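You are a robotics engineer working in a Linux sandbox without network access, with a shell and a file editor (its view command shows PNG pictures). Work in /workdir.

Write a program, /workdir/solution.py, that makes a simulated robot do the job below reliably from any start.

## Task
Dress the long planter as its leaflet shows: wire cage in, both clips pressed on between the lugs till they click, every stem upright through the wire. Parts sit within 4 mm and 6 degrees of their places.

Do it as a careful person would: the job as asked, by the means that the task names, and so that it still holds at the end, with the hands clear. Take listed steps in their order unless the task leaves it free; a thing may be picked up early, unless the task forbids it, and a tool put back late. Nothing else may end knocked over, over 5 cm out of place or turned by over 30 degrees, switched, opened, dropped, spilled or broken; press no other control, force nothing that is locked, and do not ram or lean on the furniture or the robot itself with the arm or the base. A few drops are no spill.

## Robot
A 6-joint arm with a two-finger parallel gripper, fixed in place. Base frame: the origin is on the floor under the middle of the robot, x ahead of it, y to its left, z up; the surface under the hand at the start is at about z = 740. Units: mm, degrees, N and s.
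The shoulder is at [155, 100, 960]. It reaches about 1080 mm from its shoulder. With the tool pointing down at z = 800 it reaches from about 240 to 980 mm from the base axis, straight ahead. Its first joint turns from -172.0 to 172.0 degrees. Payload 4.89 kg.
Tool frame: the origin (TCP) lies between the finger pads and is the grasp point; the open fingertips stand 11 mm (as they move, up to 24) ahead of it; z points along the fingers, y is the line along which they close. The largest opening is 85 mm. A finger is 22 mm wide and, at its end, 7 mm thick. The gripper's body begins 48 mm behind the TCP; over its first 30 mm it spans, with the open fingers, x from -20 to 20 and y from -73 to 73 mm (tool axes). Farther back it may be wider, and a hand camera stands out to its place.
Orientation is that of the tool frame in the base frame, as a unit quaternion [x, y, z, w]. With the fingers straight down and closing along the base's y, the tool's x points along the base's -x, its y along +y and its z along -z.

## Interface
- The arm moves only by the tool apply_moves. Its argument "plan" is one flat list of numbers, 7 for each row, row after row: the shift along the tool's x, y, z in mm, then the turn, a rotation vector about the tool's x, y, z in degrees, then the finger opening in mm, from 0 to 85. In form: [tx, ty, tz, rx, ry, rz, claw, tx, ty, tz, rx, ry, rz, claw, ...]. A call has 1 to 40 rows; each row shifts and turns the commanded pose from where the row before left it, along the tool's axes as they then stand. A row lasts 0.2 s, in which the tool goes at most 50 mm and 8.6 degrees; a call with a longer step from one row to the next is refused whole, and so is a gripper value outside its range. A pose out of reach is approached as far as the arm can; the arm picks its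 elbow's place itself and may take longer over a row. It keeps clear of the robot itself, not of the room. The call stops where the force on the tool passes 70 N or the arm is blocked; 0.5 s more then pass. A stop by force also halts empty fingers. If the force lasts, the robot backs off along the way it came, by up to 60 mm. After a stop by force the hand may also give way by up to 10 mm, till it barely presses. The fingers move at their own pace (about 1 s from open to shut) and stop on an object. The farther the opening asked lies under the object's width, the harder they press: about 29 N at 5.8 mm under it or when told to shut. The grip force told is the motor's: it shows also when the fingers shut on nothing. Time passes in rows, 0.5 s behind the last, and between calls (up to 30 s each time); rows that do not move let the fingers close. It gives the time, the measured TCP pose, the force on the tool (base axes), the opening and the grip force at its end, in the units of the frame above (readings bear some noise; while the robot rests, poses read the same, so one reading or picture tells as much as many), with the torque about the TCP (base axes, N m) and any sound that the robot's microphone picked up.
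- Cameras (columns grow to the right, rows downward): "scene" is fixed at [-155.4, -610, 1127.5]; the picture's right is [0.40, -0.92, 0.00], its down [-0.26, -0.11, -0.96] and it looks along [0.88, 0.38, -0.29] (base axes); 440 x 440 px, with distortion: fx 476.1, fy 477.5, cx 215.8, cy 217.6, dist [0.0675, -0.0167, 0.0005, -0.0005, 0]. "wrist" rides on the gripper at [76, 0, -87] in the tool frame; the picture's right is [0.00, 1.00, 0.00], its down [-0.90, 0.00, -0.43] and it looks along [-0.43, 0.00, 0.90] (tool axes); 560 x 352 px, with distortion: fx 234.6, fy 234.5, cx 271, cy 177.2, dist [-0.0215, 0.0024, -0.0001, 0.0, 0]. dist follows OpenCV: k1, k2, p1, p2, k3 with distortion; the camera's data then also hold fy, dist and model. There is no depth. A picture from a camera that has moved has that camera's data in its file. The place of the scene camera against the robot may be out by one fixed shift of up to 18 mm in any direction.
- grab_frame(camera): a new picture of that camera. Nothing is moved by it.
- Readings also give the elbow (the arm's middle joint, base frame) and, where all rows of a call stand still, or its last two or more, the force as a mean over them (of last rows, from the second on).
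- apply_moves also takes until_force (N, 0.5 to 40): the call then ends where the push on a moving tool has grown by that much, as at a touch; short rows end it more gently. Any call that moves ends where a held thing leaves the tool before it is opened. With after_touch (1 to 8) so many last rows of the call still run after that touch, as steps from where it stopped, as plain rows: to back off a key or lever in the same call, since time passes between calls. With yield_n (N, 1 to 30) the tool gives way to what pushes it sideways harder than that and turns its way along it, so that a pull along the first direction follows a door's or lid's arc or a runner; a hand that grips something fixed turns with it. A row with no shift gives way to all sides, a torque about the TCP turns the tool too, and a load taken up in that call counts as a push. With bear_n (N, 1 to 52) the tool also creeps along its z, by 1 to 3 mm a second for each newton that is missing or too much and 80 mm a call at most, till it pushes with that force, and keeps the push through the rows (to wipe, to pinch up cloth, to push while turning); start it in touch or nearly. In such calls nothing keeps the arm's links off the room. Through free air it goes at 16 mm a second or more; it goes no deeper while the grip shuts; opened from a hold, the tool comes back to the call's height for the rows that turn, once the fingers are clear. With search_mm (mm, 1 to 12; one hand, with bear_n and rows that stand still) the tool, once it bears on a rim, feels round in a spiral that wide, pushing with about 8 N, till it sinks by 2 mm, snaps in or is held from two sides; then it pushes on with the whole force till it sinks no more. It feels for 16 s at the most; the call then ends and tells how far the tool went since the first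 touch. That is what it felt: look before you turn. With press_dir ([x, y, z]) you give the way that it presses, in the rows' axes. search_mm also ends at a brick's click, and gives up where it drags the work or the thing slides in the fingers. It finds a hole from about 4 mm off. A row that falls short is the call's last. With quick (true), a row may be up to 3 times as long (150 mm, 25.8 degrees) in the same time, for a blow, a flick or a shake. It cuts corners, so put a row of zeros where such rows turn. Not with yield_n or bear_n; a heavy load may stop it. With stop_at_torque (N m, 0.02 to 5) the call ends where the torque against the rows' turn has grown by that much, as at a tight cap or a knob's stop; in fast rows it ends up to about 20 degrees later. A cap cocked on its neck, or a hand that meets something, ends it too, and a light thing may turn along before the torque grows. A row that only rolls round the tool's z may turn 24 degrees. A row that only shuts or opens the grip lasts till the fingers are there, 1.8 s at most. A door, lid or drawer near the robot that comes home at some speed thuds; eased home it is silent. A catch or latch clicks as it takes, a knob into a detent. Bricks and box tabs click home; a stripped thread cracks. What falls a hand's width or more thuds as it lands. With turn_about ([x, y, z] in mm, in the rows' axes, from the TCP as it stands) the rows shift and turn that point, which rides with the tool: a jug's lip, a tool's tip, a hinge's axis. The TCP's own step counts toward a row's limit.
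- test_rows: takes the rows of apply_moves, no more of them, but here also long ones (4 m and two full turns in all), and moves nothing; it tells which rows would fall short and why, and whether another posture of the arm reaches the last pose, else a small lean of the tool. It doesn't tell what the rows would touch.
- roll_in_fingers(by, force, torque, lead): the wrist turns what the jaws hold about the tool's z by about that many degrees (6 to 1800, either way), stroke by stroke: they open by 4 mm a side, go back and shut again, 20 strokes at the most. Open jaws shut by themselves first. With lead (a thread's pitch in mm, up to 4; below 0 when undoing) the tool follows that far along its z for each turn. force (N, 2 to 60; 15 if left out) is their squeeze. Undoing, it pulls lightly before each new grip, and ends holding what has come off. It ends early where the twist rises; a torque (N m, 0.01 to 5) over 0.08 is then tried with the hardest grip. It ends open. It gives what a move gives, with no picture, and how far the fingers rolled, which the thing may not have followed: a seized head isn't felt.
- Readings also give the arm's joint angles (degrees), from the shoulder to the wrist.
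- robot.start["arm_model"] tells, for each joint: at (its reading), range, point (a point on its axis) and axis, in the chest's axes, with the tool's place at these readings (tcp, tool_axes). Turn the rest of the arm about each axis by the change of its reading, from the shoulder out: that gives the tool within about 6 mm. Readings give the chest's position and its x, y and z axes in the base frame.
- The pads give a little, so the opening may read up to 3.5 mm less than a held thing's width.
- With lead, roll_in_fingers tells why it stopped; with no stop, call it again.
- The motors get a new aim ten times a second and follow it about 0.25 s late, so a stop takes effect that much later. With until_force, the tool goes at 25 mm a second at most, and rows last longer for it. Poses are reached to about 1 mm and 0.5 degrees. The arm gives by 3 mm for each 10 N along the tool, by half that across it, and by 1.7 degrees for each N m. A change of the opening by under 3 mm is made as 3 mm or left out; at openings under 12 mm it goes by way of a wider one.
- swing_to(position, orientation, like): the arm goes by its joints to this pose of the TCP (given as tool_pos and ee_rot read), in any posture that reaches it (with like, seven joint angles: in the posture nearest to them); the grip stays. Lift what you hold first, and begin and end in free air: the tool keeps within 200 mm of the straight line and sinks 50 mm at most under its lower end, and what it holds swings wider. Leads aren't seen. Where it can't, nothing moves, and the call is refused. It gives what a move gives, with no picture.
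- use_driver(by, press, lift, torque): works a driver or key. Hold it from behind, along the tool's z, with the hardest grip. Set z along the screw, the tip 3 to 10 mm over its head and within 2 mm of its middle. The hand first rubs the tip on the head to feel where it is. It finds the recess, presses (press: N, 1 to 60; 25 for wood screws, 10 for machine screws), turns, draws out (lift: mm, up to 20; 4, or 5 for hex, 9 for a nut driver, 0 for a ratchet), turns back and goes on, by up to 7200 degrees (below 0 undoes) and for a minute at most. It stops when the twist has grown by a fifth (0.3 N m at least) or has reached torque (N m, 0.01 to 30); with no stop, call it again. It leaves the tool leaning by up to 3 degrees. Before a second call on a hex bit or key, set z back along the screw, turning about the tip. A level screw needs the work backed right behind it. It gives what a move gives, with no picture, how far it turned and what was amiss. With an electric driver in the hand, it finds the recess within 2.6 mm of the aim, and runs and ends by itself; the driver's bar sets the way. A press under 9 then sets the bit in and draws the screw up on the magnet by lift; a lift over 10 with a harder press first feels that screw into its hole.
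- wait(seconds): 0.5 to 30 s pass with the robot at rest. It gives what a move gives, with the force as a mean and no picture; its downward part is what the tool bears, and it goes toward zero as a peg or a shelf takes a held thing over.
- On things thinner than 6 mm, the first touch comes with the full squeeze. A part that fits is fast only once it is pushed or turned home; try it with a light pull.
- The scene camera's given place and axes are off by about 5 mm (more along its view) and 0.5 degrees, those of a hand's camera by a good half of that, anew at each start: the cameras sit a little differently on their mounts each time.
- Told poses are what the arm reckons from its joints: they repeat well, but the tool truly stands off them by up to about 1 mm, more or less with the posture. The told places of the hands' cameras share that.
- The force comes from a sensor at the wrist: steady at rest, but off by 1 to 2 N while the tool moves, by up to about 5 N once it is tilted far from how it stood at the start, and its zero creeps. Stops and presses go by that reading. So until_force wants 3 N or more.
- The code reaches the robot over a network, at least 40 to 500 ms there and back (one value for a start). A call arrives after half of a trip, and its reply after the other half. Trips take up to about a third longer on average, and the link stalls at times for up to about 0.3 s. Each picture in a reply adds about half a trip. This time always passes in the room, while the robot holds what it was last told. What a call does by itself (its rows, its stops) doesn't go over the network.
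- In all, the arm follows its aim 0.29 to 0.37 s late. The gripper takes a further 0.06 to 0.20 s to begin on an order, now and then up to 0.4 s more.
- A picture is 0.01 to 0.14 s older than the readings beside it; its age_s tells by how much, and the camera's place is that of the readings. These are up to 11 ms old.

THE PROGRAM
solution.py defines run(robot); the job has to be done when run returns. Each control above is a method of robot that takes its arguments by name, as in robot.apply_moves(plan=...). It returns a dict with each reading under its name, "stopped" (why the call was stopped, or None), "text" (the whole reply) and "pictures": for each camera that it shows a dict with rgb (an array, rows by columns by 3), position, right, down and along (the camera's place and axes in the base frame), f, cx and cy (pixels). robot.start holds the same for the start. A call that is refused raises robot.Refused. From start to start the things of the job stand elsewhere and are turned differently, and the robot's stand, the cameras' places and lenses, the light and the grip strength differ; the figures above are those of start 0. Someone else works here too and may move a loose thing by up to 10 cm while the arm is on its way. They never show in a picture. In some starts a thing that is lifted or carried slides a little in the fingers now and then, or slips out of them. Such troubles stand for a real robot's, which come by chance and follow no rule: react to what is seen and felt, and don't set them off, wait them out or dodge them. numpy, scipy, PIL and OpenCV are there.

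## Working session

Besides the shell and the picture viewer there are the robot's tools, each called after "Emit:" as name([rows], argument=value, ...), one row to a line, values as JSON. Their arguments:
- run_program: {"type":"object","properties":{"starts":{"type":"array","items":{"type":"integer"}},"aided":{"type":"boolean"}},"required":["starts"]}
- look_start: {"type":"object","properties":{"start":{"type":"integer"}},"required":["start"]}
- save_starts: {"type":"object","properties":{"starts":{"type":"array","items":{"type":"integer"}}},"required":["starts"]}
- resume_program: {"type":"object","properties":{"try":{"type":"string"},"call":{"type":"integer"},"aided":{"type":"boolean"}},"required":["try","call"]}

Start 0 reads:
time_s: 0.0
tool_pos: [431.2, -167.2, 1116.5]
ee_rot: [-0.001, 1.0, 0.0, 0.0]
force: [0.0, 0.0, 0.0]
wrist_torque: [0.0, 0.0, 0.0]
finger_gap: 85.3
finger_force: 0.1
joint angles: [-43.5, -14.6, 0.0, 106.5, 91.9, 90.0, -43.5]
elbow: [-13.1, 79.0, 1371.0]
chest position: [-0.0, 0.2, 960.0]
chest axes: [[1.0, 0.0004, 0.0], [-0.0004, 1.0, 0.0], [0.0, 0.0, 1.0]]
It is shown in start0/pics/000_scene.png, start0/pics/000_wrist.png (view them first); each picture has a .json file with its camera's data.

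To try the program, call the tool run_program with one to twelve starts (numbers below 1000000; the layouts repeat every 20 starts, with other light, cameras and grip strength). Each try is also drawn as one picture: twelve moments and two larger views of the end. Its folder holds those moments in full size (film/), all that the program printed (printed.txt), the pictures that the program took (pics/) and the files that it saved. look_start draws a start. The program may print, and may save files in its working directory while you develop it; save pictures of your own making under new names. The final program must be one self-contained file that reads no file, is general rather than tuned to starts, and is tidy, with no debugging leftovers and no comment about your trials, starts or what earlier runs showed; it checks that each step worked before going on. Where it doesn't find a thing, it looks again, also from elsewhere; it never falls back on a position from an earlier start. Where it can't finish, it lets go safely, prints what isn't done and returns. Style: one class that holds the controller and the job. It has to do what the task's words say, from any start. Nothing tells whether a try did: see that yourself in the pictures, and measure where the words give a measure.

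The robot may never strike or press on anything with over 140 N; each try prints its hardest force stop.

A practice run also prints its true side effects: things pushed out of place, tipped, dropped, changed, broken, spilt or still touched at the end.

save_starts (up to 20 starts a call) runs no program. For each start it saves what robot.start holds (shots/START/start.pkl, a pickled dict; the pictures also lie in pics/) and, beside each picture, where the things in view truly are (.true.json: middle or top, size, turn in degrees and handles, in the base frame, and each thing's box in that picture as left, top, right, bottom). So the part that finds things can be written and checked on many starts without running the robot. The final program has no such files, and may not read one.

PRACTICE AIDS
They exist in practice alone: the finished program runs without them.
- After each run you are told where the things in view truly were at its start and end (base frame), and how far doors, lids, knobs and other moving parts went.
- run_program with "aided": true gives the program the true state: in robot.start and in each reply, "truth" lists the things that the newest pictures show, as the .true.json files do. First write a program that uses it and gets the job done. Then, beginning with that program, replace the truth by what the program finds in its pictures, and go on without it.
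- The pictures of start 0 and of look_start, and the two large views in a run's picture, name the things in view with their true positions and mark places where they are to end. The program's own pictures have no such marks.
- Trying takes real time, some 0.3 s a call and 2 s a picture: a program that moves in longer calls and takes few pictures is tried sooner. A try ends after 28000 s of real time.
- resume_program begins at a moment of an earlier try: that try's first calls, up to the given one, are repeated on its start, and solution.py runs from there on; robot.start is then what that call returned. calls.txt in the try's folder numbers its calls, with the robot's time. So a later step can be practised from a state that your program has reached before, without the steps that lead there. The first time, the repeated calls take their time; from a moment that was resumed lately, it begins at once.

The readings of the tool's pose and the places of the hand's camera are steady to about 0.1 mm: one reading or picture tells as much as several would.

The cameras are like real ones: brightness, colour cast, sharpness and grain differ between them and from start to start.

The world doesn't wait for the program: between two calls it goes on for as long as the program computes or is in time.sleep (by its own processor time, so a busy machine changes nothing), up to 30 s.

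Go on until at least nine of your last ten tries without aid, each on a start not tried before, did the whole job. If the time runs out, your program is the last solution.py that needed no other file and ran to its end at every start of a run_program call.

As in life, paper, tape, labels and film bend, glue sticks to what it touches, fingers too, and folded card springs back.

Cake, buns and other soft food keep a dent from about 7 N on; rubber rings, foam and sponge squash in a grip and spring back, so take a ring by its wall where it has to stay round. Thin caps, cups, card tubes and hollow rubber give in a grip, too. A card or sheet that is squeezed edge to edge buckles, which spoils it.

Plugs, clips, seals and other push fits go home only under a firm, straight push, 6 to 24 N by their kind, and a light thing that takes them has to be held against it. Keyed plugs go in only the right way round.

```bash
cd /workdir; ls -laR . | head -50; cat start0/pics/*.json
```

```text
.:
total 16
drwxr-xr-x  4 agent agent 4096 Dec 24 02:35 .
drwxr-xr-x 22 root  root  4096 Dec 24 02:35 ..
drwxr-xr-x  2 agent agent 4096 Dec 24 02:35 pics
drwxr-xr-x  3 agent agent 4096 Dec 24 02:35 start0

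./pics:
total 8
drwxr-xr-x 2 agent agent 4096 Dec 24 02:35 .
drwxr-xr-x 4 agent agent 4096 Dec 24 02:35 ..

./start0:
total 12
drwxr-xr-x 3 agent agent 4096 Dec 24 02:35 .
drwxr-xr-x 4 agent agent 4096 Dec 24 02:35 ..
drwxr-xr-x 2 agent agent 4096 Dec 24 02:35 pics

./start0/pics:
total 648
drwxr-xr-x 2 agent agent   4096 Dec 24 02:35 .
drwxr-xr-x 3 agent agent   4096 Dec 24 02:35 ..
-rw-r--r-- 1 agent agent    276 Jan  1  1970 000_scene.json
-rw-r--r-- 1 agent agent 308604 Jan  1  1970 000_scene.png
-rw-r--r-- 1 agent agent    268 Jan  1  1970 000_wrist.json
-rw-r--r-- 1 agent agent 335312 Jan  1  1970 000_wrist.png
{"position": [-155.4, -610.0, 1127.5], "right": [0.4011, -0.916, 0.0], "down": [-0.2617, -0.1146, -0.9583], "along": [0.8779, 0.3844, -0.2857], "f": 476.1, "cx": 215.8, "cy": 217.6, "fy": 477.5, "dist": [0.0675, -0.0167, 0.0005, -0.0005, 0], "model": "radial", "age_s": 0.101}{"position": [354.4, -166.8, 1203.8], "right": [0.0, 1.0, -0.0004], "down": [0.9033, 0.0001, 0.4289], "along": [0.4289, -0.0003, -0.9033], "f": 234.6, "cx": 271.0, "cy": 177.2, "fy": 234.5, "dist": [-0.0215, 0.0024, -0.0001, 0.0, 0], "model": "radial", "age_s": 0.092}
```

View /workdir/start0/pics/000_scene.png

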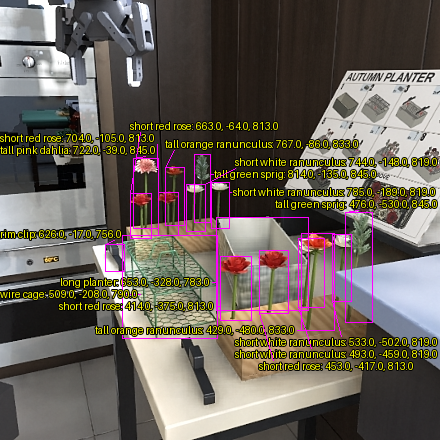

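View /workdir/start0/pics/000_wrist.png

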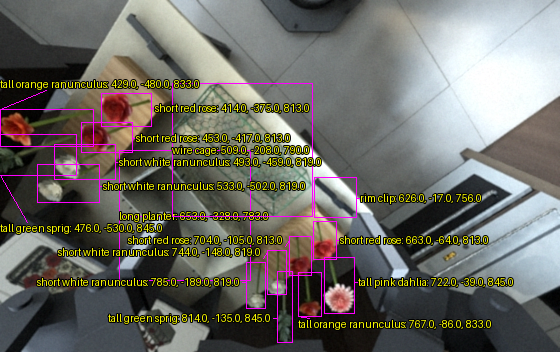

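Emit:
save_starts(starts=[0,1,2,3,4,5,6,7,8,9,10,11,12,13,14,15,16,17,18,19])

```text
shots/0: start.pkl, pics/000_scene.true.json, pics/000_wrist.true.json
shots/1: start.pkl, pics/000_scene.true.json, pics/000_wrist.true.json
shots/2: start.pkl, pics/000_scene.true.json, pics/000_wrist.true.json
shots/3: start.pkl, pics/000_scene.true.json, pics/000_wrist.true.json
shots/4: start.pkl, pics/000_scene.true.json, pics/000_wrist.true.json
shots/5: start.pkl, pics/000_scene.true.json, pics/000_wrist.true.json
shots/6: start.pkl, pics/000_scene.true.json, pics/000_wrist.true.json
shots/7: start.pkl, pics/000_scene.true.json, pics/000_wrist.true.json
shots/8: start.pkl, pics/000_scene.true.json, pics/000_wrist.true.json
shots/9: start.pkl, pics/000_scene.true.json, pics/000_wrist.true.json
shots/10: start.pkl, pics/000_scene.true.json, pics/000_wrist.true.json
shots/11: start.pkl, pics/000_scene.true.json, pics/000_wrist.true.json
shots/12: start.pkl, pics/000_scene.true.json, pics/000_wrist.true.json
shots/13: start.pkl, pics/000_scene.true.json, pics/000_wrist.true.json
shots/14: start.pkl, pics/000_scene.true.json, pics/000_wrist.true.json
shots/15: start.pkl, pics/000_scene.true.json, pics/000_wrist.true.json
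shots/16: start.pkl, pics/000_scene.true.json, pics/000_wrist.true.json
shots/17: start.pkl, pics/000_scene.true.json, pics/000_wrist.true.json
shots/18: start.pkl, pics/000_scene.true.json, pics/000_wrist.true.json
shots/19: start.pkl, pics/000_scene.true.json, pics/000_wrist.true.json
```

```bash
cd /workdir; ls -R shots | head -40; nproc; free -g; python3 -c "import cv2, scipy, numpy; print(cv2.__version__, scipy.__version__, numpy.__version__)"; python3 --version; pip list 2>/dev/null
```

```text
shots:
0
1
10
11
12
13
14
15
16
17
18
19
2
3
4
5
6
7
8
9

shots/0:
pics
start.pkl

shots/0/pics:
000_scene.json
000_scene.png
000_scene.true.json
000_wrist.json
000_wrist.png
000_wrist.true.json

shots/1:
pics
start.pkl

shots/1/pics:
000_scene.json
2
               total        used        free      shared  buff/cache   available
Mem:               3           0           3           0           0           3
Swap:              0           0           0
4.12.0 1.16.1 2.3.5
Python 3.13.15
```

```bash
cd /workdir; cat shots/0/pics/000_scene.true.json; echo; cat shots/0/pics/000_wrist.true.json; python3 -c "
import pickle
d=pickle.load(open('shots/0/start.pkl','rb'))
for k,v in d.items():
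    if k=='pictures':
        for c,p in v.items(): print(c,{a:(b if a!='rgb' else b.shape) for a,b in p.items()})
    else: print(k,v)
"
```

```text
{"time_s": 0.0, "things": [{"name": "long planter", "centre": [653.0, -328.0, 783.0], "size": [270.0, 130.0, 87.0], "yaw": -149.0, "tilt": 0, "foot_top_z": [740.0, 827.0], "box": [216, 217, 308, 310]}, {"name": "wire cage", "centre": [509.0, -208.0, 790.0], "size": [246.0, 101.0, 100.0], "yaw": -135.0, "tilt": 0, "foot_top_z": [740.0, 840.0], "box": [122, 235, 217, 338]}, {"name": "tall pink dahlia", "centre": [722.0, -39.0, 845.0], "size": [49.0, 47.0, 199.0], "yaw": -136.0, "tilt": 3, "foot_top_z": [744.0, 946.0], "box": [133, 158, 158, 228]}, {"name": "tall orange ranunculus", "centre": [767.0, -86.0, 833.0], "size": [37.0, 39.0, 175.0], "yaw": -136.0, "tilt": 3, "foot_top_z": [745.0, 922.0], "box": [165, 167, 184, 225]}, {"name": "tall orange ranunculus", "centre": [429.0, -480.0, 833.0], "size": [37.0, 39.0, 175.0], "yaw": -137.0, "tilt": 3, "foot_top_z": [745.0, 922.0], "box": [301, 233, 334, 330]}, {"name": "tall green sprig", "centre": [814.0, -135.0, 845.0], "size": [33.0, 32.0, 199.0], "yaw": -136.0, "tilt": 3, "foot_top_z": [745.0, 946.0], "box": [194, 154, 210, 222]}, {"name": "tall green sprig", "centre": [476.0, -530.0, 845.0], "size": [33.0, 32.0, 199.0], "yaw": -137.0, "tilt": 3, "foot_top_z": [745.0, 946.0], "box": [345, 212, 372, 322]}, {"name": "short white ranunculus", "centre": [785.0, -189.0, 819.0], "size": [35.0, 36.0, 145.0], "yaw": -136.0, "tilt": 3, "foot_top_z": [745.0, 893.0], "box": [211, 182, 229, 228]}, {"name": "short white ranunculus", "centre": [533.0, -502.0, 819.0], "size": [35.0, 36.0, 145.0], "yaw": -137.0, "tilt": 3, "foot_top_z": [745.0, 893.0], "box": [332, 234, 351, 301]}, {"name":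 "short white ranunculus", "centre": [744.0, -148.0, 819.0], "size": [35.0, 36.0, 145.0], "yaw": -136.0, "tilt": 3, "foot_top_z": [745.0, 893.0], "box": [186, 184, 205, 231]}, {"name": "short white ranunculus", "centre": [493.0, -459.0, 819.0], "size": [35.0, 36.0, 145.0], "yaw": -137.0, "tilt": 3, "foot_top_z": [745.0, 893.0], "box": [298, 238, 324, 307]}, {"name": "short red rose", "centre": [704.0, -105.0, 813.0], "size": [36.0, 36.0, 135.0], "yaw": -136.0, "tilt": 3, "foot_top_z": [745.0, 882.0], "box": [158, 192, 178, 235]}, {"name": "short red rose", "centre": [453.0, -417.0, 813.0], "size": [36.0, 36.0, 135.0], "yaw": -137.0, "tilt": 3, "foot_top_z": [745.0, 882.0], "box": [259, 250, 288, 313]}, {"name": "short red rose", "centre": [663.0, -64.0, 813.0], "size": [36.0, 36.0, 135.0], "yaw": -136.0, "tilt": 3, "foot_top_z": [745.0, 882.0], "box": [130, 193, 151, 238]}, {"name": "short red rose", "centre": [414.0, -375.0, 813.0], "size": [36.0, 36.0, 135.0], "yaw": -137.0, "tilt": 3, "foot_top_z": [745.0, 882.0], "box": [220, 256, 251, 320]}, {"name": "rim clip", "centre": [626.0, -17.0, 756.0], "size": [14.0, 131.0, 33.0], "yaw": -42.0, "tilt": 0, "foot_top_z": [740.0, 773.0], "box": [105, 244, 124, 271]}]}
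{"time_s": 0.0, "things": [{"name": "long planter", "centre": [653.0, -328.0, 783.0], "size": [270.0, 130.0, 87.0], "yaw": -149.0, "tilt": 0, "foot_top_z": [740.0, 827.0], "box": [119, 150, 250, 280]}, {"name": "wire cage", "centre": [509.0, -208.0, 790.0], "size": [246.0, 101.0, 100.0], "yaw": -135.0, "tilt": 0, "foot_top_z": [740.0, 840.0], "box": [172, 83, 312, 216]}, {"name": "tall pink dahlia", "centre": [722.0, -39.0, 845.0], "size": [49.0, 47.0, 199.0], "yaw": -136.0, "tilt": 3, "foot_top_z": [744.0, 946.0], "box": [324, 257, 354, 313]}, {"name": "tall orange ranunculus", "centre": [767.0, -86.0, 833.0], "size": [37.0, 39.0, 175.0], "yaw": -136.0, "tilt": 3, "foot_top_z": [745.0, 922.0], "box": [298, 272, 321, 316]}, {"name": "tall orange ranunculus", "centre": [429.0, -480.0, 833.0], "size": [37.0, 39.0, 175.0], "yaw": -137.0, "tilt": 3, "foot_top_z": [745.0, 922.0], "box": [0, 109, 93, 146]}, {"name": "tall green sprig", "centre": [814.0, -135.0, 845.0], "size": [33.0, 32.0, 199.0], "yaw": -136.0, "tilt": 3, "foot_top_z": [745.0, 946.0], "box": [277, 271, 292, 342]}, {"name": "tall green sprig", "centre": [476.0, -530.0, 845.0], "size": [33.0, 32.0, 199.0], "yaw": -137.0, "tilt": 3, "foot_top_z": [745.0, 946.0], "box": [-21, 134, 76, 175]}, {"name": "short white ranunculus", "centre": [785.0, -189.0, 819.0], "size": [35.0, 36.0, 145.0], "yaw": -136.0, "tilt": 3, "foot_top_z": [745.0, 893.0], "box": [246, 262, 265, 308]}, {"name": "short white ranunculus", "centre": [533.0, -502.0, 819.0], "size": [35.0, 36.0, 145.0], "yaw": -137.0, "tilt": 3, "foot_top_z": [745.0, 893.0], "box": [37, 164, 99, 202]}, {"name": "short white ranunculus", "centre": [744.0, -148.0, 819.0], "size": [35.0, 36.0, 145.0], "yaw": -136.0, "tilt": 3, "foot_top_z": [745.0, 893.0], "box": [267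, 250, 286, 294]}, {"name": "short white ranunculus", "centre": [493.0, -459.0, 819.0], "size": [35.0, 36.0, 145.0], "yaw": -137.0, "tilt": 3, "foot_top_z": [745.0, 893.0], "box": [54, 144, 115, 179]}, {"name": "short red rose", "centre": [704.0, -105.0, 813.0], "size": [36.0, 36.0, 135.0], "yaw": -136.0, "tilt": 3, "foot_top_z": [745.0, 882.0], "box": [289, 236, 311, 275]}, {"name": "short red rose", "centre": [453.0, -417.0, 813.0], "size": [36.0, 36.0, 135.0], "yaw": -137.0, "tilt": 3, "foot_top_z": [745.0, 882.0], "box": [81, 122, 132, 152]}, {"name": "short red rose", "centre": [663.0, -64.0, 813.0], "size": [36.0, 36.0, 135.0], "yaw": -136.0, "tilt": 3, "foot_top_z": [745.0, 882.0], "box": [313, 221, 336, 259]}, {"name": "short red rose", "centre": [414.0, -375.0, 813.0], "size": [36.0, 36.0, 135.0], "yaw": -137.0, "tilt": 3, "foot_top_z": [745.0, 882.0], "box": [101, 93, 151, 126]}, {"name": "rim clip", "centre": [626.0, -17.0, 756.0], "size": [14.0, 131.0, 33.0], "yaw": -42.0, "tilt": 0, "foot_top_z": [740.0, 773.0], "box": [314, 177, 356, 217]}]}stopped None
text time_s: 0.0
tool_pos: [431.2, -167.2, 1116.5]
ee_rot: [-0.001, 1.0, 0.0, 0.0]
force: [0.0, 0.0, 0.0]
wrist_torque: [0.0, 0.0, 0.0]
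finger_gap: 85.3
finger_force: 0.1
joint angles: [-43.5, -14.6, 0.0, 106.5, 91.9, 90.0, -43.5]
elbow: [-13.1, 79.0, 1371.0]
chest position: [-0.0, 0.2, 960.0]
chest axes: [[1.0, 0.0004, 0.0], [-0.0004, 1.0, 0.0], [0.0, 0.0, 1.0]]
time_s 0.0
tool_pos [431.2, -167.2, 1116.5]
ee_rot [-0.001, 1.0, 0.0, 0.0]
force [0.0, 0.0, 0.0]
wrist_torque [0.0, 0.0, 0.0]
finger_gap 85.3
finger_force 0.1
joint angles [-43.5, -14.6, 0.0, 106.5, 91.9, 90.0, -43.5]
elbow [-13.1, 79.0, 1371.0]
chest position [-0.0, 0.2, 960.0]
chest axes [[1.0, 0.0004, 0.0], [-0.0004, 1.0, 0.0], [0.0, 0.0, 1.0]]
scene {'position': array([-155.4, -610. , 1127.5]), 'right': array([ 0.4011, -0.916 ,  0.    ]), 'down': array([-0.2617, -0.1146, -0.9583]), 'along': array([ 0.8779,  0.3844, -0.2857]), 'f': 476.1, 'cx': 215.8, 'cy': 217.6, 'fy': 477.5, 'dist': array([ 0.0675, -0.0167,  0.0005, -0.0005,  0.    ]), 'model': 'radial', 'age_s': 0.101, 'rgb': (440, 440, 3)}
wrist {'position': array([ 354.4, -166.8, 1203.8]), 'right': array([ 0.e+00,  1.e+00, -4.e-04]), 'down': array([9.033e-01, 1.000e-04, 4.289e-01]), 'along': array([ 4.289e-01, -3.000e-04, -9.033e-01]), 'f': 234.6, 'cx': 271.0, 'cy': 177.2, 'fy': 234.5, 'dist': array([-0.0215,  0.0024, -0.0001,  0.    ,  0.    ]), 'model': 'radial', 'age_s': 0.092, 'rgb': (352, 560, 3)}
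arm_model {'at': [-43.48, -14.63, 0.0, 106.49, 91.86, 90.03, -43.5], 'range': [[-170.0, 170.0], [-95.0, 112.0], [0.0, 0.0], [2.0, 164.0], [-66.0, 273.0], [-170.0, 170.0], [-175.0, 175.0]], 'point': [[60.0, 0.0, 0.0], [155.0, 100.1, 0.0], [155.0, 100.1, 0.0], [-13.1, 79.0, 411.2], [271.2, -190.6, 398.5], [358.6, -98.5, 398.5], [431.1, -167.3, 298.6]], 'axis': [[0.0, 0.0, 1.0], [0.6881, 0.7257, 0.0], [0.0, 0.0, 0.0], [0.6881, 0.7257, 0.0], [-0.6881, -0.7257, 0.0], [-0.7257, 0.6881, -0.0001], [-0.0003, -0.0005, -1.0]], 'slides': [False, False, False, False, False, False, False], 'tcp': [431.1, -167.4, 156.5], 'tool_axes': [[-1.0, -0.0005, 0.0003], [-0.0005, 1.0, -0.0005], [-0.0003, -0.0005, -1.0]]}
```

```bash
cd /workdir; mkdir -p v; python3 -c "
import cv2,numpy as np
for g in range(0,20,6):
    ims=[cv2.imread(f'shots/{i}/pics/000_scene.png') for i in range(g,min(g+6,20))]
    print([i.shape for i in ims])
    while len(ims)<6: ims.append(ims[0]*0)
    cv2.imwrite(f'v/sc{g}.png',np.vstack([np.hstack(ims[:3]),np.hstack(ims[3:])]))
    ims=[cv2.imread(f'shots/{i}/pics/000_wrist.png') for i in range(g,min(g+6,20))]
    print([i.shape for i in ims])
    while len(ims)<6: ims.append(ims[0]*0)
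    cv2.imwrite(f'v/wr{g}.png',np.vstack([np.hstack(ims[:2]),np.hstack(ims[2:4]),np.hstack(ims[4:])]))
im=cv2.imread('shots/0/pics/000_scene.png')
cv2.imwrite('v/a.png',cv2.resize(im,None,fx=2.5,fy=2.5,interpolation=cv2.INTER_CUBIC))
"
```

```text
[(440, 440, 3), (440, 440, 3), (440, 440, 3), (440, 440, 3), (440, 440, 3), (440, 440, 3)]
[(352, 560, 3), (352, 560, 3), (352, 560, 3), (352, 560, 3), (352, 560, 3), (352, 560, 3)]
[(440, 440, 3), (440, 440, 3), (440, 440, 3), (440, 440, 3), (440, 440, 3), (440, 440, 3)]
[(352, 560, 3), (352, 560, 3), (352, 560, 3), (352, 560, 3), (352, 560, 3), (352, 560, 3)]
[(440, 440, 3), (440, 440, 3), (440, 440, 3), (440, 440, 3), (440, 440, 3), (440, 440, 3)]
[(352, 560, 3), (352, 560, 3), (352, 560, 3), (352, 560, 3), (352, 560, 3), (352, 560, 3)]
[(440, 440, 3), (440, 440, 3)]
[(352, 560, 3), (352, 560, 3)]
```

View /workdir/v/a.png

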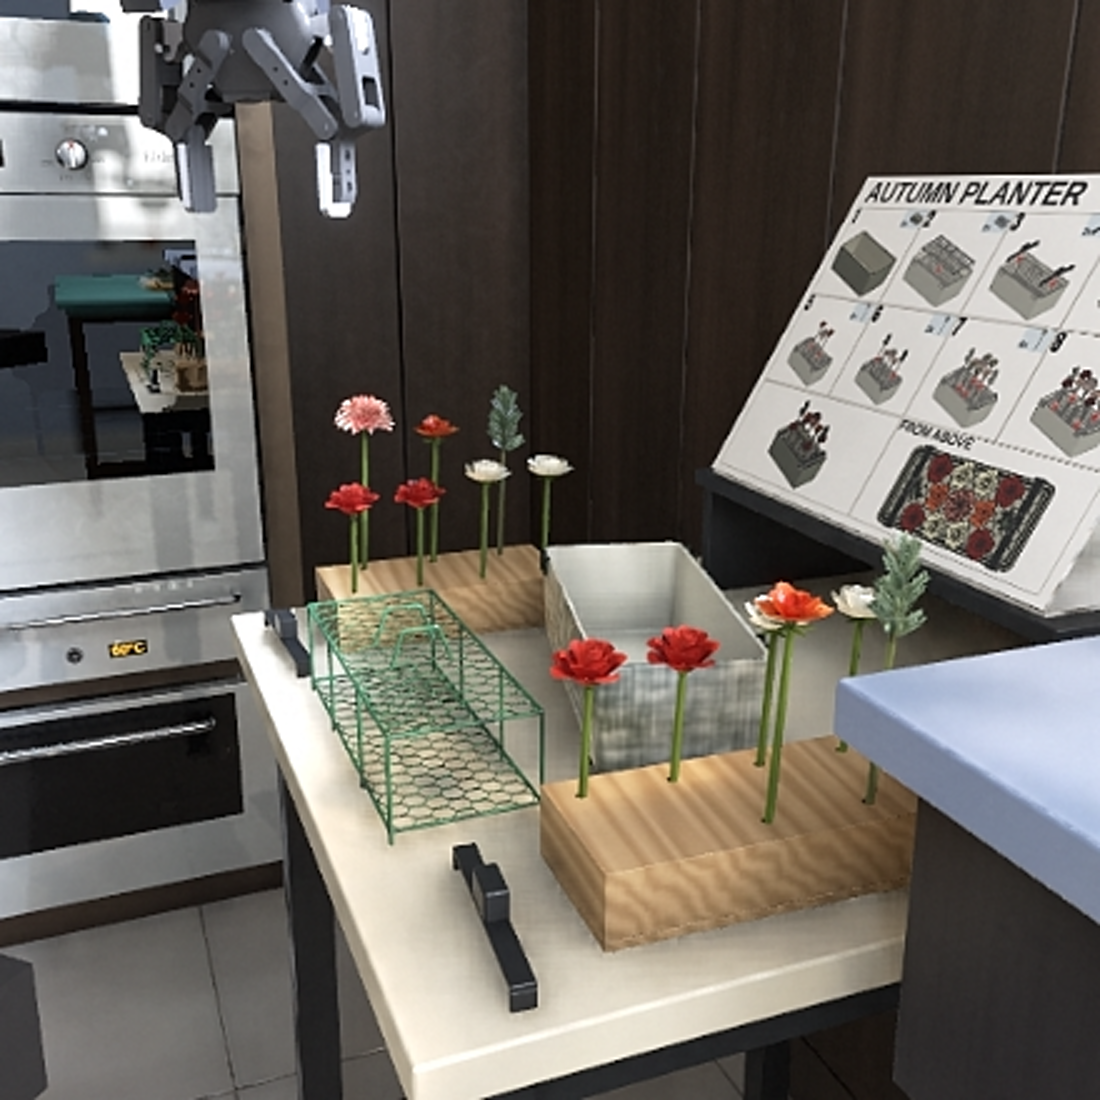

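View /workdir/v/sc0.png

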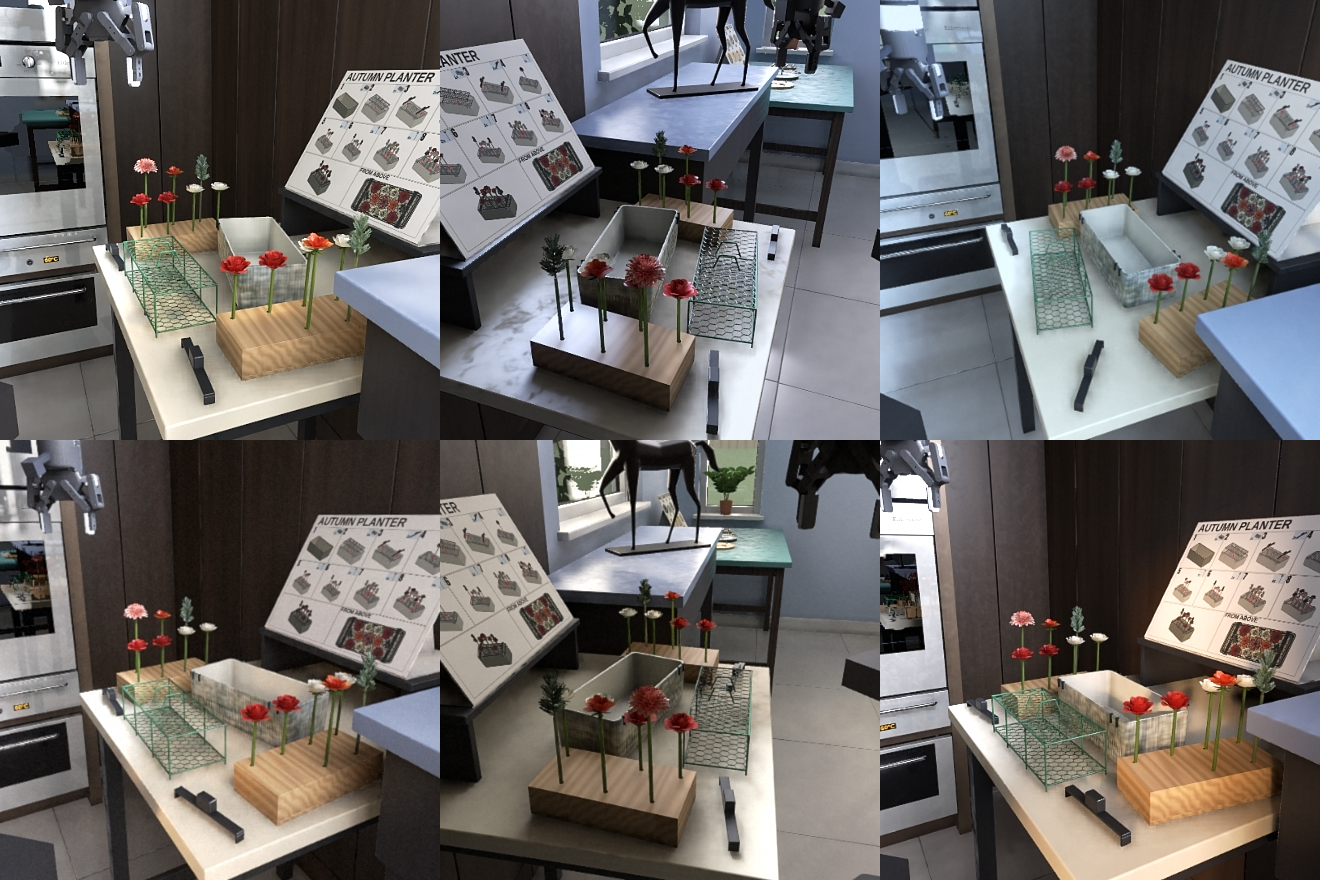

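View /workdir/v/wr0.png

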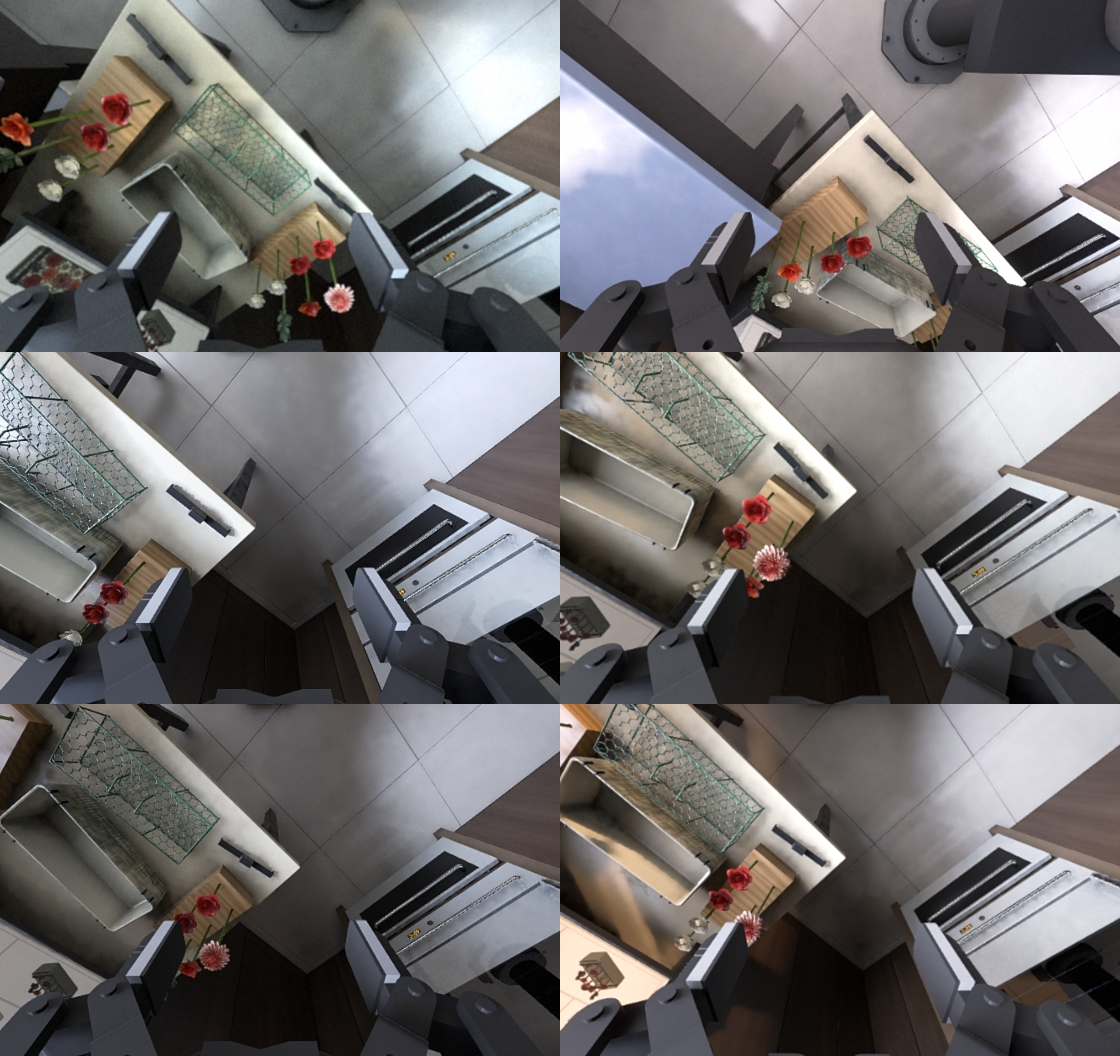

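View /workdir/v/sc6.png

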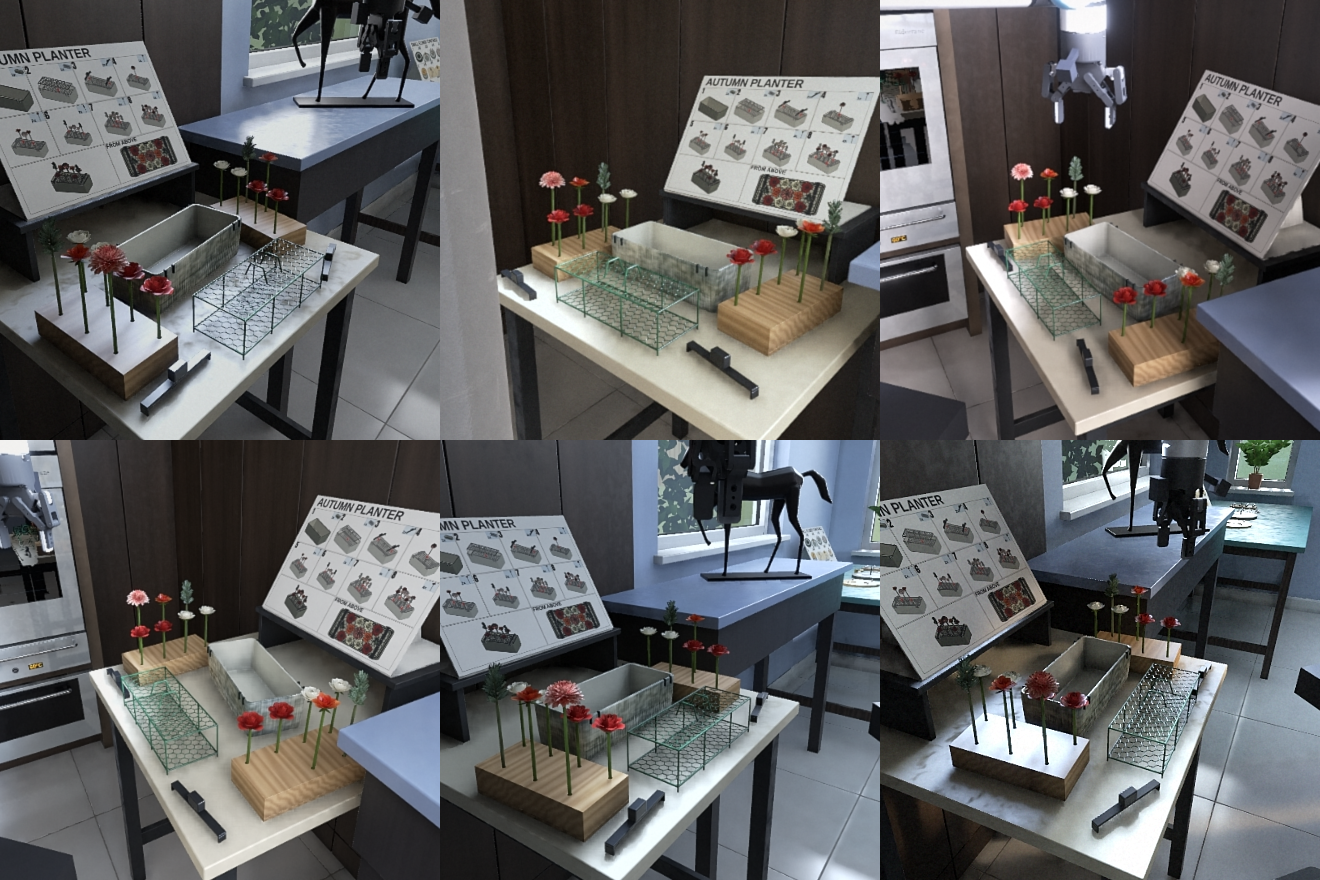

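```bash
cd /workdir; python3 -c "
import json,pickle,numpy as np
for i in range(20):
    d=pickle.load(open(f'shots/{i}/start.pkl','rb'))
    T={}
    for c in ['scene','wrist']:
        for t in json.load(open(f'shots/{i}/pics/000_{c}.true.json'))['things']:
            T[(t['name'],tuple(t['centre']))]=t
    w=d['pictures']['wrist']
    print(i,d['tool_pos'],d['ee_rot'],d['pictures']['scene']['position'],w['f'],w['cx'],w['cy'],(w['position']-d['tool_pos']).round(1), d['chest position'],len(T))
    for (n,c),t in T.items():
        if n in('long planter','wire cage','rim clip') or 'dahlia' in n or not any(k in n for k in ['short','tall']): print('     ',n,c,t['size'],t['yaw'],t['foot_top_z'])
"
```

```text
0 [431.2, -167.2, 1116.5] [-0.001, 1.0, 0.0, 0.0] [-155.4 -610.  1127.5] 234.6 271.0 177.2 [-76.8   0.4  87.3] [-0.0, 0.2, 960.0] 16
      long planter (653.0, -328.0, 783.0) [270.0, 130.0, 87.0] -149.0 [740.0, 827.0]
      wire cage (509.0, -208.0, 790.0) [246.0, 101.0, 100.0] -135.0 [740.0, 840.0]
      tall pink dahlia (722.0, -39.0, 845.0) [49.0, 47.0, 199.0] -136.0 [744.0, 946.0]
      rim clip (626.0, -17.0, 756.0) [14.0, 131.0, 33.0] -42.0 [740.0, 773.0]
1 [230.7, -439.7, 1083.8] [0.0, 1.0, 0.0, 0.0] [ 928.3  376.4 1238.2] 234.6 271.0 177.2 [-76.4  -0.4  87.7] [-0.1, 0.1, 960.0] 16
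      long planter (635.0, -335.0, 783.0) [270.0, 130.0, 87.0] -127.0 [740.0, 827.0]
      wire cage (516.0, -211.0, 790.0) [246.0, 101.0, 100.0] -126.0 [740.0, 840.0]
      tall pink dahlia (726.0, -76.0, 845.0) [49.0, 47.0, 199.0] -138.0 [744.0, 946.0]
      rim clip (646.0, -34.0, 756.0) [14.0, 131.0, 33.0] -32.0 [740.0, 773.0]
2 [561.4, 110.9, 1057.9] [0.0, 1.0, 0.0, 0.0] [ -93.6 -595.8 1289.7] 234.6 271.0 177.2 [-76.6   0.5  87.3] [-0.0, 0.1, 959.8] 16
      long planter (652.0, -310.0, 783.0) [270.0, 130.0, 87.0] -135.0 [740.0, 827.0]
      wire cage (522.0, -217.0, 790.0) [246.0, 101.0, 100.0] -145.0 [740.0, 840.0]
      tall pink dahlia (781.0, -99.0, 845.0) [49.0, 47.0, 199.0] -136.0 [744.0, 946.0]
      rim clip (638.0, -18.0, 756.0) [14.0, 131.0, 33.0] -43.0 [740.0, 773.0]
3 [619.7, 28.5, 1107.4] [0.001, 1.0, -0.001, -0.001] [-190.7 -497.4 1145.3] 234.6 271.0 177.2 [-75.9  -0.4  87.3] [-0.1, -0.0, 960.0] 16
      long planter (642.0, -338.0, 783.0) [270.0, 130.0, 87.0] -123.0 [740.0, 827.0]
      wire cage (515.0, -207.0, 790.0) [246.0, 101.0, 100.0] -136.0 [740.0, 840.0]
      tall pink dahlia (722.0, -47.0, 845.0) [49.0, 47.0, 199.0] -130.0 [744.0, 946.0]
      rim clip (634.0, -25.0, 756.0) [14.0, 131.0, 33.0] -48.0 [740.0, 773.0]
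4 [560.6, 13.1, 1127.5] [0.0, 1.0, 0.0, 0.0] [1023.6  355.8 1195.8] 234.6 271.0 177.2 [-76.1  -0.7  87.4] [-0.1, 0.0, 960.0] 16
      long planter (641.0, -329.0, 783.0) [270.0, 130.0, 87.0] -150.0 [740.0, 827.0]
      wire cage (518.0, -206.0, 790.0) [246.0, 101.0, 100.0] -135.0 [740.0, 840.0]
      tall pink dahlia (754.0, -72.0, 845.0) [49.0, 47.0, 199.0] -141.0 [744.0, 946.0]
      rim clip (651.0, -35.0, 756.0) [14.0, 131.0, 33.0] -36.0 [740.0, 773.0]
5 [575.7, 50.1, 1144.2] [0.0, 1.0, 0.0, 0.001] [-173.2 -490.5 1090.8] 234.6 271.0 177.2 [-76.1   0.4  87.2] [-0.1, -0.0, 960.2] 16
      long planter (614.0, -308.0, 783.0) [270.0, 130.0, 87.0] -137.0 [740.0, 827.0]
      wire cage (518.0, -206.0, 790.0) [246.0, 101.0, 100.0] -135.0 [740.0, 840.0]
      tall pink dahlia (724.0, -76.0, 845.0) [49.0, 47.0, 199.0] -134.0 [744.0, 946.0]
      rim clip (646.0, -18.0, 756.0) [14.0, 131.0, 33.0] -38.0 [740.0, 773.0]
6 [254.8, -491.7, 1093.6] [0.0, 1.0, 0.0, 0.0] [ 655.3  491.7 1239.3] 234.6 271.0 177.2 [-76.3  -0.5  87.3] [0.1, -0.1, 960.0] 16
      long planter (651.0, -316.0, 783.0) [270.0, 130.0, 87.0] -128.0 [740.0, 827.0]
      wire cage (511.0, -190.0, 790.0) [246.0, 101.0, 100.0] -133.0 [740.0, 840.0]
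      tall pink dahlia (739.0, -49.0, 845.0) [49.0, 47.0, 199.0] -135.0 [744.0, 946.0]
      rim clip (655.0, -29.0, 756.0) [14.0, 131.0, 33.0] -42.0 [740.0, 773.0]
7 [577.3, 110.2, 1074.1] [0.0, 1.0, 0.0, -0.001] [-205.2 -246.2 1152.1] 234.6 271.0 177.2 [-76.2   0.8  87.2] [-0.1, 0.0, 960.1] 16
      long planter (650.0, -312.0, 783.0) [270.0, 130.0, 87.0] -135.0 [740.0, 827.0]
      wire cage (522.0, -207.0, 790.0) [246.0, 101.0, 100.0] -134.0 [740.0, 840.0]
      tall pink dahlia (744.0, -56.0, 845.0) [49.0, 47.0, 199.0] -139.0 [744.0, 946.0]
      rim clip (640.0, 0.0, 756.0) [14.0, 131.0, 33.0] -52.0 [740.0, 773.0]
8 [545.3, -269.4, 1127.9] [-0.001, 1.0, 0.0, -0.001] [-430.5 -598.5 1435.7] 234.6 271.0 177.2 [-75.3  -0.4  87.5] [-0.1, -0.1, 960.0] 16
      long planter (628.0, -322.0, 783.0) [270.0, 130.0, 87.0] -125.0 [740.0, 827.0]
      wire cage (527.0, -202.0, 790.0) [246.0, 101.0, 100.0] -133.0 [740.0, 840.0]
      tall pink dahlia (738.0, -46.0, 845.0) [49.0, 47.0, 199.0] -142.0 [744.0, 946.0]
      rim clip (650.0, -23.0, 756.0) [14.0, 131.0, 33.0] -42.0 [740.0, 773.0]
9 [553.6, 85.7, 1079.6] [-0.001, 1.0, 0.0, 0.0] [-150.9 -480.9 1273.7] 234.6 271.0 177.2 [-75.9  -0.2  87.1] [0.1, -0.0, 960.0] 16
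      long planter (660.0, -334.0, 783.0) [270.0, 130.0, 87.0] -146.0 [740.0, 827.0]
      wire cage (505.0, -198.0, 790.0) [246.0, 101.0, 100.0] -136.0 [740.0, 840.0]
      tall pink dahlia (724.0, -43.0, 845.0) [49.0, 47.0, 199.0] -131.0 [744.0, 946.0]
      rim clip (634.0, -22.0, 756.0) [14.0, 131.0, 33.0] -44.0 [740.0, 773.0]
10 [559.9, 32.3, 1152.1] [0.0, 1.0, 0.0, 0.001] [ 719.5  520.4 1161.9] 234.6 271.0 177.2 [-76.9  -0.1  87.1] [0.0, -0.1, 959.9] 16
      long planter (652.0, -313.0, 783.0) [270.0, 130.0, 87.0] -137.0 [740.0, 827.0]
      wire cage (515.0, -197.0, 790.0) [246.0, 101.0, 100.0] -136.0 [740.0, 840.0]
      tall pink dahlia (728.0, -37.0, 845.0) [49.0, 47.0, 199.0] -132.0 [744.0, 946.0]
      rim clip (639.0, -15.0, 756.0) [14.0, 131.0, 33.0] -40.0 [740.0, 773.0]
11 [439.4, -315.6, 1055.0] [0.0, 1.0, 0.0, 0.0] [ 855.2  410.5 1262.4] 234.6 271.0 177.2 [-75.6   0.   87.5] [0.0, 0.0, 960.0] 16
      long planter (620.0, -330.0, 783.0) [270.0, 130.0, 87.0] -135.0 [740.0, 827.0]
      wire cage (516.0, -191.0, 790.0) [246.0, 101.0, 100.0] -135.0 [740.0, 840.0]
      tall pink dahlia (749.0, -122.0, 845.0) [49.0, 47.0, 199.0] -132.0 [744.0, 946.0]
      rim clip (647.0, -33.0, 756.0) [14.0, 131.0, 33.0] -70.0 [740.0, 773.0]
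12 [470.3, 141.7, 1152.8] [0.0, 1.0, 0.0, 0.0] [ 988.8  454.8 1191.6] 234.6 271.0 177.2 [-76.5  -0.7  87.5] [-0.2, 0.0, 960.0] 16
      long planter (633.0, -330.0, 783.0) [270.0, 130.0, 87.0] -143.0 [740.0, 827.0]
      wire cage (505.0, -205.0, 790.0) [246.0, 101.0, 100.0] -137.0 [740.0, 840.0]
      tall pink dahlia (728.0, -49.0, 845.0) [49.0, 47.0, 199.0] -133.0 [744.0, 946.0]
      rim clip (625.0, -23.0, 756.0) [14.0, 131.0, 33.0] -41.0 [740.0, 773.0]
13 [276.8, -497.6, 1075.2] [0.0, 1.0, 0.0, -0.001] [ 627.4  464.3 1242.8] 234.6 271.0 177.2 [-75.8  -0.6  87.7] [-0.1, -0.1, 960.0] 16
      long planter (612.0, -322.0, 783.0) [270.0, 130.0, 87.0] -134.0 [740.0, 827.0]
      wire cage (505.0, -199.0, 790.0) [246.0, 101.0, 100.0] -138.0 [740.0, 840.0]
      tall pink dahlia (752.0, -101.0, 845.0) [49.0, 47.0, 199.0] -140.0 [744.0, 946.0]
      rim clip (659.0, -44.0, 756.0) [14.0, 131.0, 33.0] -40.0 [740.0, 773.0]
14 [547.1, -101.3, 1064.2] [-0.001, 1.0, 0.0, 0.001] [-181.6 -295.8 1166. ] 234.6 271.0 177.2 [-77.    0.3  87.3] [0.1, -0.1, 959.9] 16
      long planter (648.0, -320.0, 783.0) [270.0, 130.0, 87.0] -142.0 [740.0, 827.0]
      wire cage (512.0, -204.0, 790.0) [246.0, 101.0, 100.0] -134.0 [740.0, 840.0]
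      tall pink dahlia (747.0, -71.0, 845.0) [49.0, 47.0, 199.0] -138.0 [744.0, 946.0]
      rim clip (630.0, -30.0, 756.0) [14.0, 131.0, 33.0] -33.0 [740.0, 773.0]
15 [325.1, -288.4, 1057.6] [-0.001, 1.0, -0.001, 0.0] [ 808.4  477.9 1161.6] 234.6 271.0 177.2 [-75.4   0.2  87.5] [-0.0, -0.1, 959.8] 16
      long planter (624.0, -302.0, 783.0) [270.0, 130.0, 87.0] -130.0 [740.0, 827.0]
      wire cage (518.0, -194.0, 790.0) [246.0, 101.0, 100.0] -138.0 [740.0, 840.0]
      tall pink dahlia (734.0, -69.0, 845.0) [49.0, 47.0, 199.0] -129.0 [744.0, 946.0]
      rim clip (655.0, -17.0, 756.0) [14.0, 131.0, 33.0] -52.0 [740.0, 773.0]
16 [555.9, -71.8, 1072.3] [0.0, 1.0, 0.001, 0.0] [ 850.8  434.2 1261.9] 234.6 271.0 177.2 [-76.8   0.2  87.1] [-0.2, 0.0, 960.2] 16
      long planter (634.0, -311.0, 783.0) [270.0, 130.0, 87.0] -130.0 [740.0, 827.0]
      wire cage (504.0, -195.0, 790.0) [246.0, 101.0, 100.0] -131.0 [740.0, 840.0]
      tall pink dahlia (780.0, -78.0, 845.0) [49.0, 47.0, 199.0] -136.0 [744.0, 946.0]
      rim clip (638.0, -1.0, 756.0) [14.0, 131.0, 33.0] -44.0 [740.0, 773.0]
17 [277.2, -487.2, 1154.3] [-0.001, 1.0, 0.0, -0.001] [-273.2 -393.6 1098.4] 234.6 271.0 177.2 [-76.3  -0.7  87.6] [0.0, -0.1, 960.0] 16
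      long planter (656.0, -317.0, 783.0) [270.0, 130.0, 87.0] -134.0 [740.0, 827.0]
      wire cage (497.0, -195.0, 790.0) [246.0, 101.0, 100.0] -135.0 [740.0, 840.0]
      tall pink dahlia (724.0, -42.0, 845.0) [49.0, 47.0, 199.0] -138.0 [744.0, 946.0]
      rim clip (629.0, -7.0, 756.0) [14.0, 131.0, 33.0] -44.0 [740.0, 773.0]
18 [227.5, -561.0, 1106.9] [0.0, 1.0, 0.0, 0.0] [ 827.2  457.7 1186.5] 234.6 271.0 177.2 [-76.   -0.7  87.1] [-0.0, -0.1, 960.0] 16
      long planter (628.0, -301.0, 783.0) [270.0, 130.0, 87.0] -140.0 [740.0, 827.0]
      wire cage (517.0, -204.0, 790.0) [246.0, 101.0, 100.0] -136.0 [740.0, 840.0]
      tall pink dahlia (733.0, -53.0, 845.0) [49.0, 47.0, 199.0] -136.0 [744.0, 946.0]
      rim clip (638.0, -36.0, 756.0) [14.0, 131.0, 33.0] -46.0 [740.0, 773.0]
19 [264.0, -563.3, 1094.6] [0.0, 1.0, -0.001, 0.0] [ 658.4  464.6 1248.8] 234.6 271.0 177.2 [-77.    0.5  87.5] [0.0, 0.1, 959.9] 16
      long planter (618.0, -306.0, 783.0) [270.0, 130.0, 87.0] -131.0 [740.0, 827.0]
      wire cage (500.0, -194.0, 790.0) [246.0, 101.0, 100.0] -135.0 [740.0, 840.0]
      tall pink dahlia (760.0, -104.0, 845.0) [49.0, 47.0, 199.0] -136.0 [744.0, 946.0]
      rim clip (685.0, -56.0, 756.0) [14.0, 131.0, 33.0] -61.0 [740.0, 773.0]
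```

```bash
cd /workdir; mkdir -p dev; cat > dev/base.py <<'EOF'
import numpy as np, cv2, pickle
from scipy.spatial.transform import Rotation as Rot

def unit(v):
    v=np.asarray(v,float); return v/np.linalg.norm(v)
def rz(a): return Rot.from_euler('z',a,degrees=True).as_matrix()
DOWN=np.diag([-1.,1,-1])
def tool(yaw,pitch=0,roll=0):
    """yaw: heading of the tool's -x; pitch>0 swings the fingers toward the heading."""
    return rz(yaw)@Rot.from_euler('y',-pitch,degrees=True).as_matrix()@Rot.from_euler('x',roll,degrees=True).as_matrix()@DOWN
def uv(u,v,z): return np.array([(u+v)/2**.5,(v-u)/2**.5,z])
CAM=np.array([76,0,-87.])
class Base:
    def __init__(s,robot):
        s.r=robot; s.take(robot.start); s.claw=85; s.shots=[]
    def take(s,d):
        s.d=d; s.p=np.array(d['tool_pos'],float); s.R=Rot.from_quat(d['ee_rot']).as_matrix(); return d
    def rows(s,pts,step=45,turn=8):
        p,R=s.p,s.R; out=[]
        for q,Q in pts:
            rv=Rot.from_matrix(R.T@Q).as_rotvec()
            n=int(max(1,np.ceil(np.linalg.norm(q-p)/step),np.ceil(np.degrees(np.linalg.norm(rv))/turn)))
            dp=(q-p)/n; dR=Rot.from_rotvec(rv/n).as_matrix()
            for i in range(n):
                out.append([*(R.T@dp),*np.degrees(rv/n),s.claw]); R=R@dR
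            p=q
        return out
    def go(s,p,R=None,step=45,turn=8,still=0,**k):
        R=s.R if R is None else R
        rows=s.rows([(np.array(p,float),R)],step,turn)+[[0,0,0,0,0,0,s.claw]]*still
        for i in range(0,len(rows),40):
            d=s.take(s.r.apply_moves(plan=[float(x) for r in rows[i:i+40] for x in r],**k))
            if d['stopped']: print('stopped',d['stopped']); break
        return d
    def grip(s,c,n=1):
        s.claw=c
        return s.take(s.r.apply_moves(plan=[0,0,0,0,0,0,c]*n))
    def shot(s,name='',cam='wrist'):
        d=s.r.grab_frame(camera=cam); pic=dict(d['pictures'][cam]); pic['name']=name; pic['tp']=s.p.copy(); pic['tR']=s.R.copy(); pic['truth']=d.get('truth'); pic['gap']=s.d['finger_gap']
        s.shots.append(pic); return pic
    def dump(s):
        pickle.dump(s.shots,open('shots.pkl','wb'))
    def camgo(s,c,R,**k):
        return s.go(np.array(c)-R@CAM,R,**k)
EOF
cat > dev/e1.py <<'EOF'
def run(robot):
    b=Base(robot)
    print(robot.start.get('truth'))
    d=b.go([b.p[0],b.p[1],1150]); print(d['text'], d.keys())
    d=b.go(uv(600,226,1150),tool(-45)); print(d['text']); print(b.p-uv(600,226,1150))
    b.shot('over')
    for v in (130,230,330):
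        b.camgo(uv(680,v,1200),tool(-45,35)); b.shot('leaf%d'%v); print(b.d['joint angles'])
    b.go(uv(600,226,1150),tool(-45))
    b.camgo(uv(600,226,1060),tool(-45)); b.shot('planter')
    b.camgo(uv(440,226,1040),tool(-45)); b.shot('cage')
    b.camgo(uv(506,226,1040),tool(-45,-25)); b.shot('cage')
    b.dump()
EOF
cat dev/base.py dev/e1.py > solution.py
```

```text
(no output)
```

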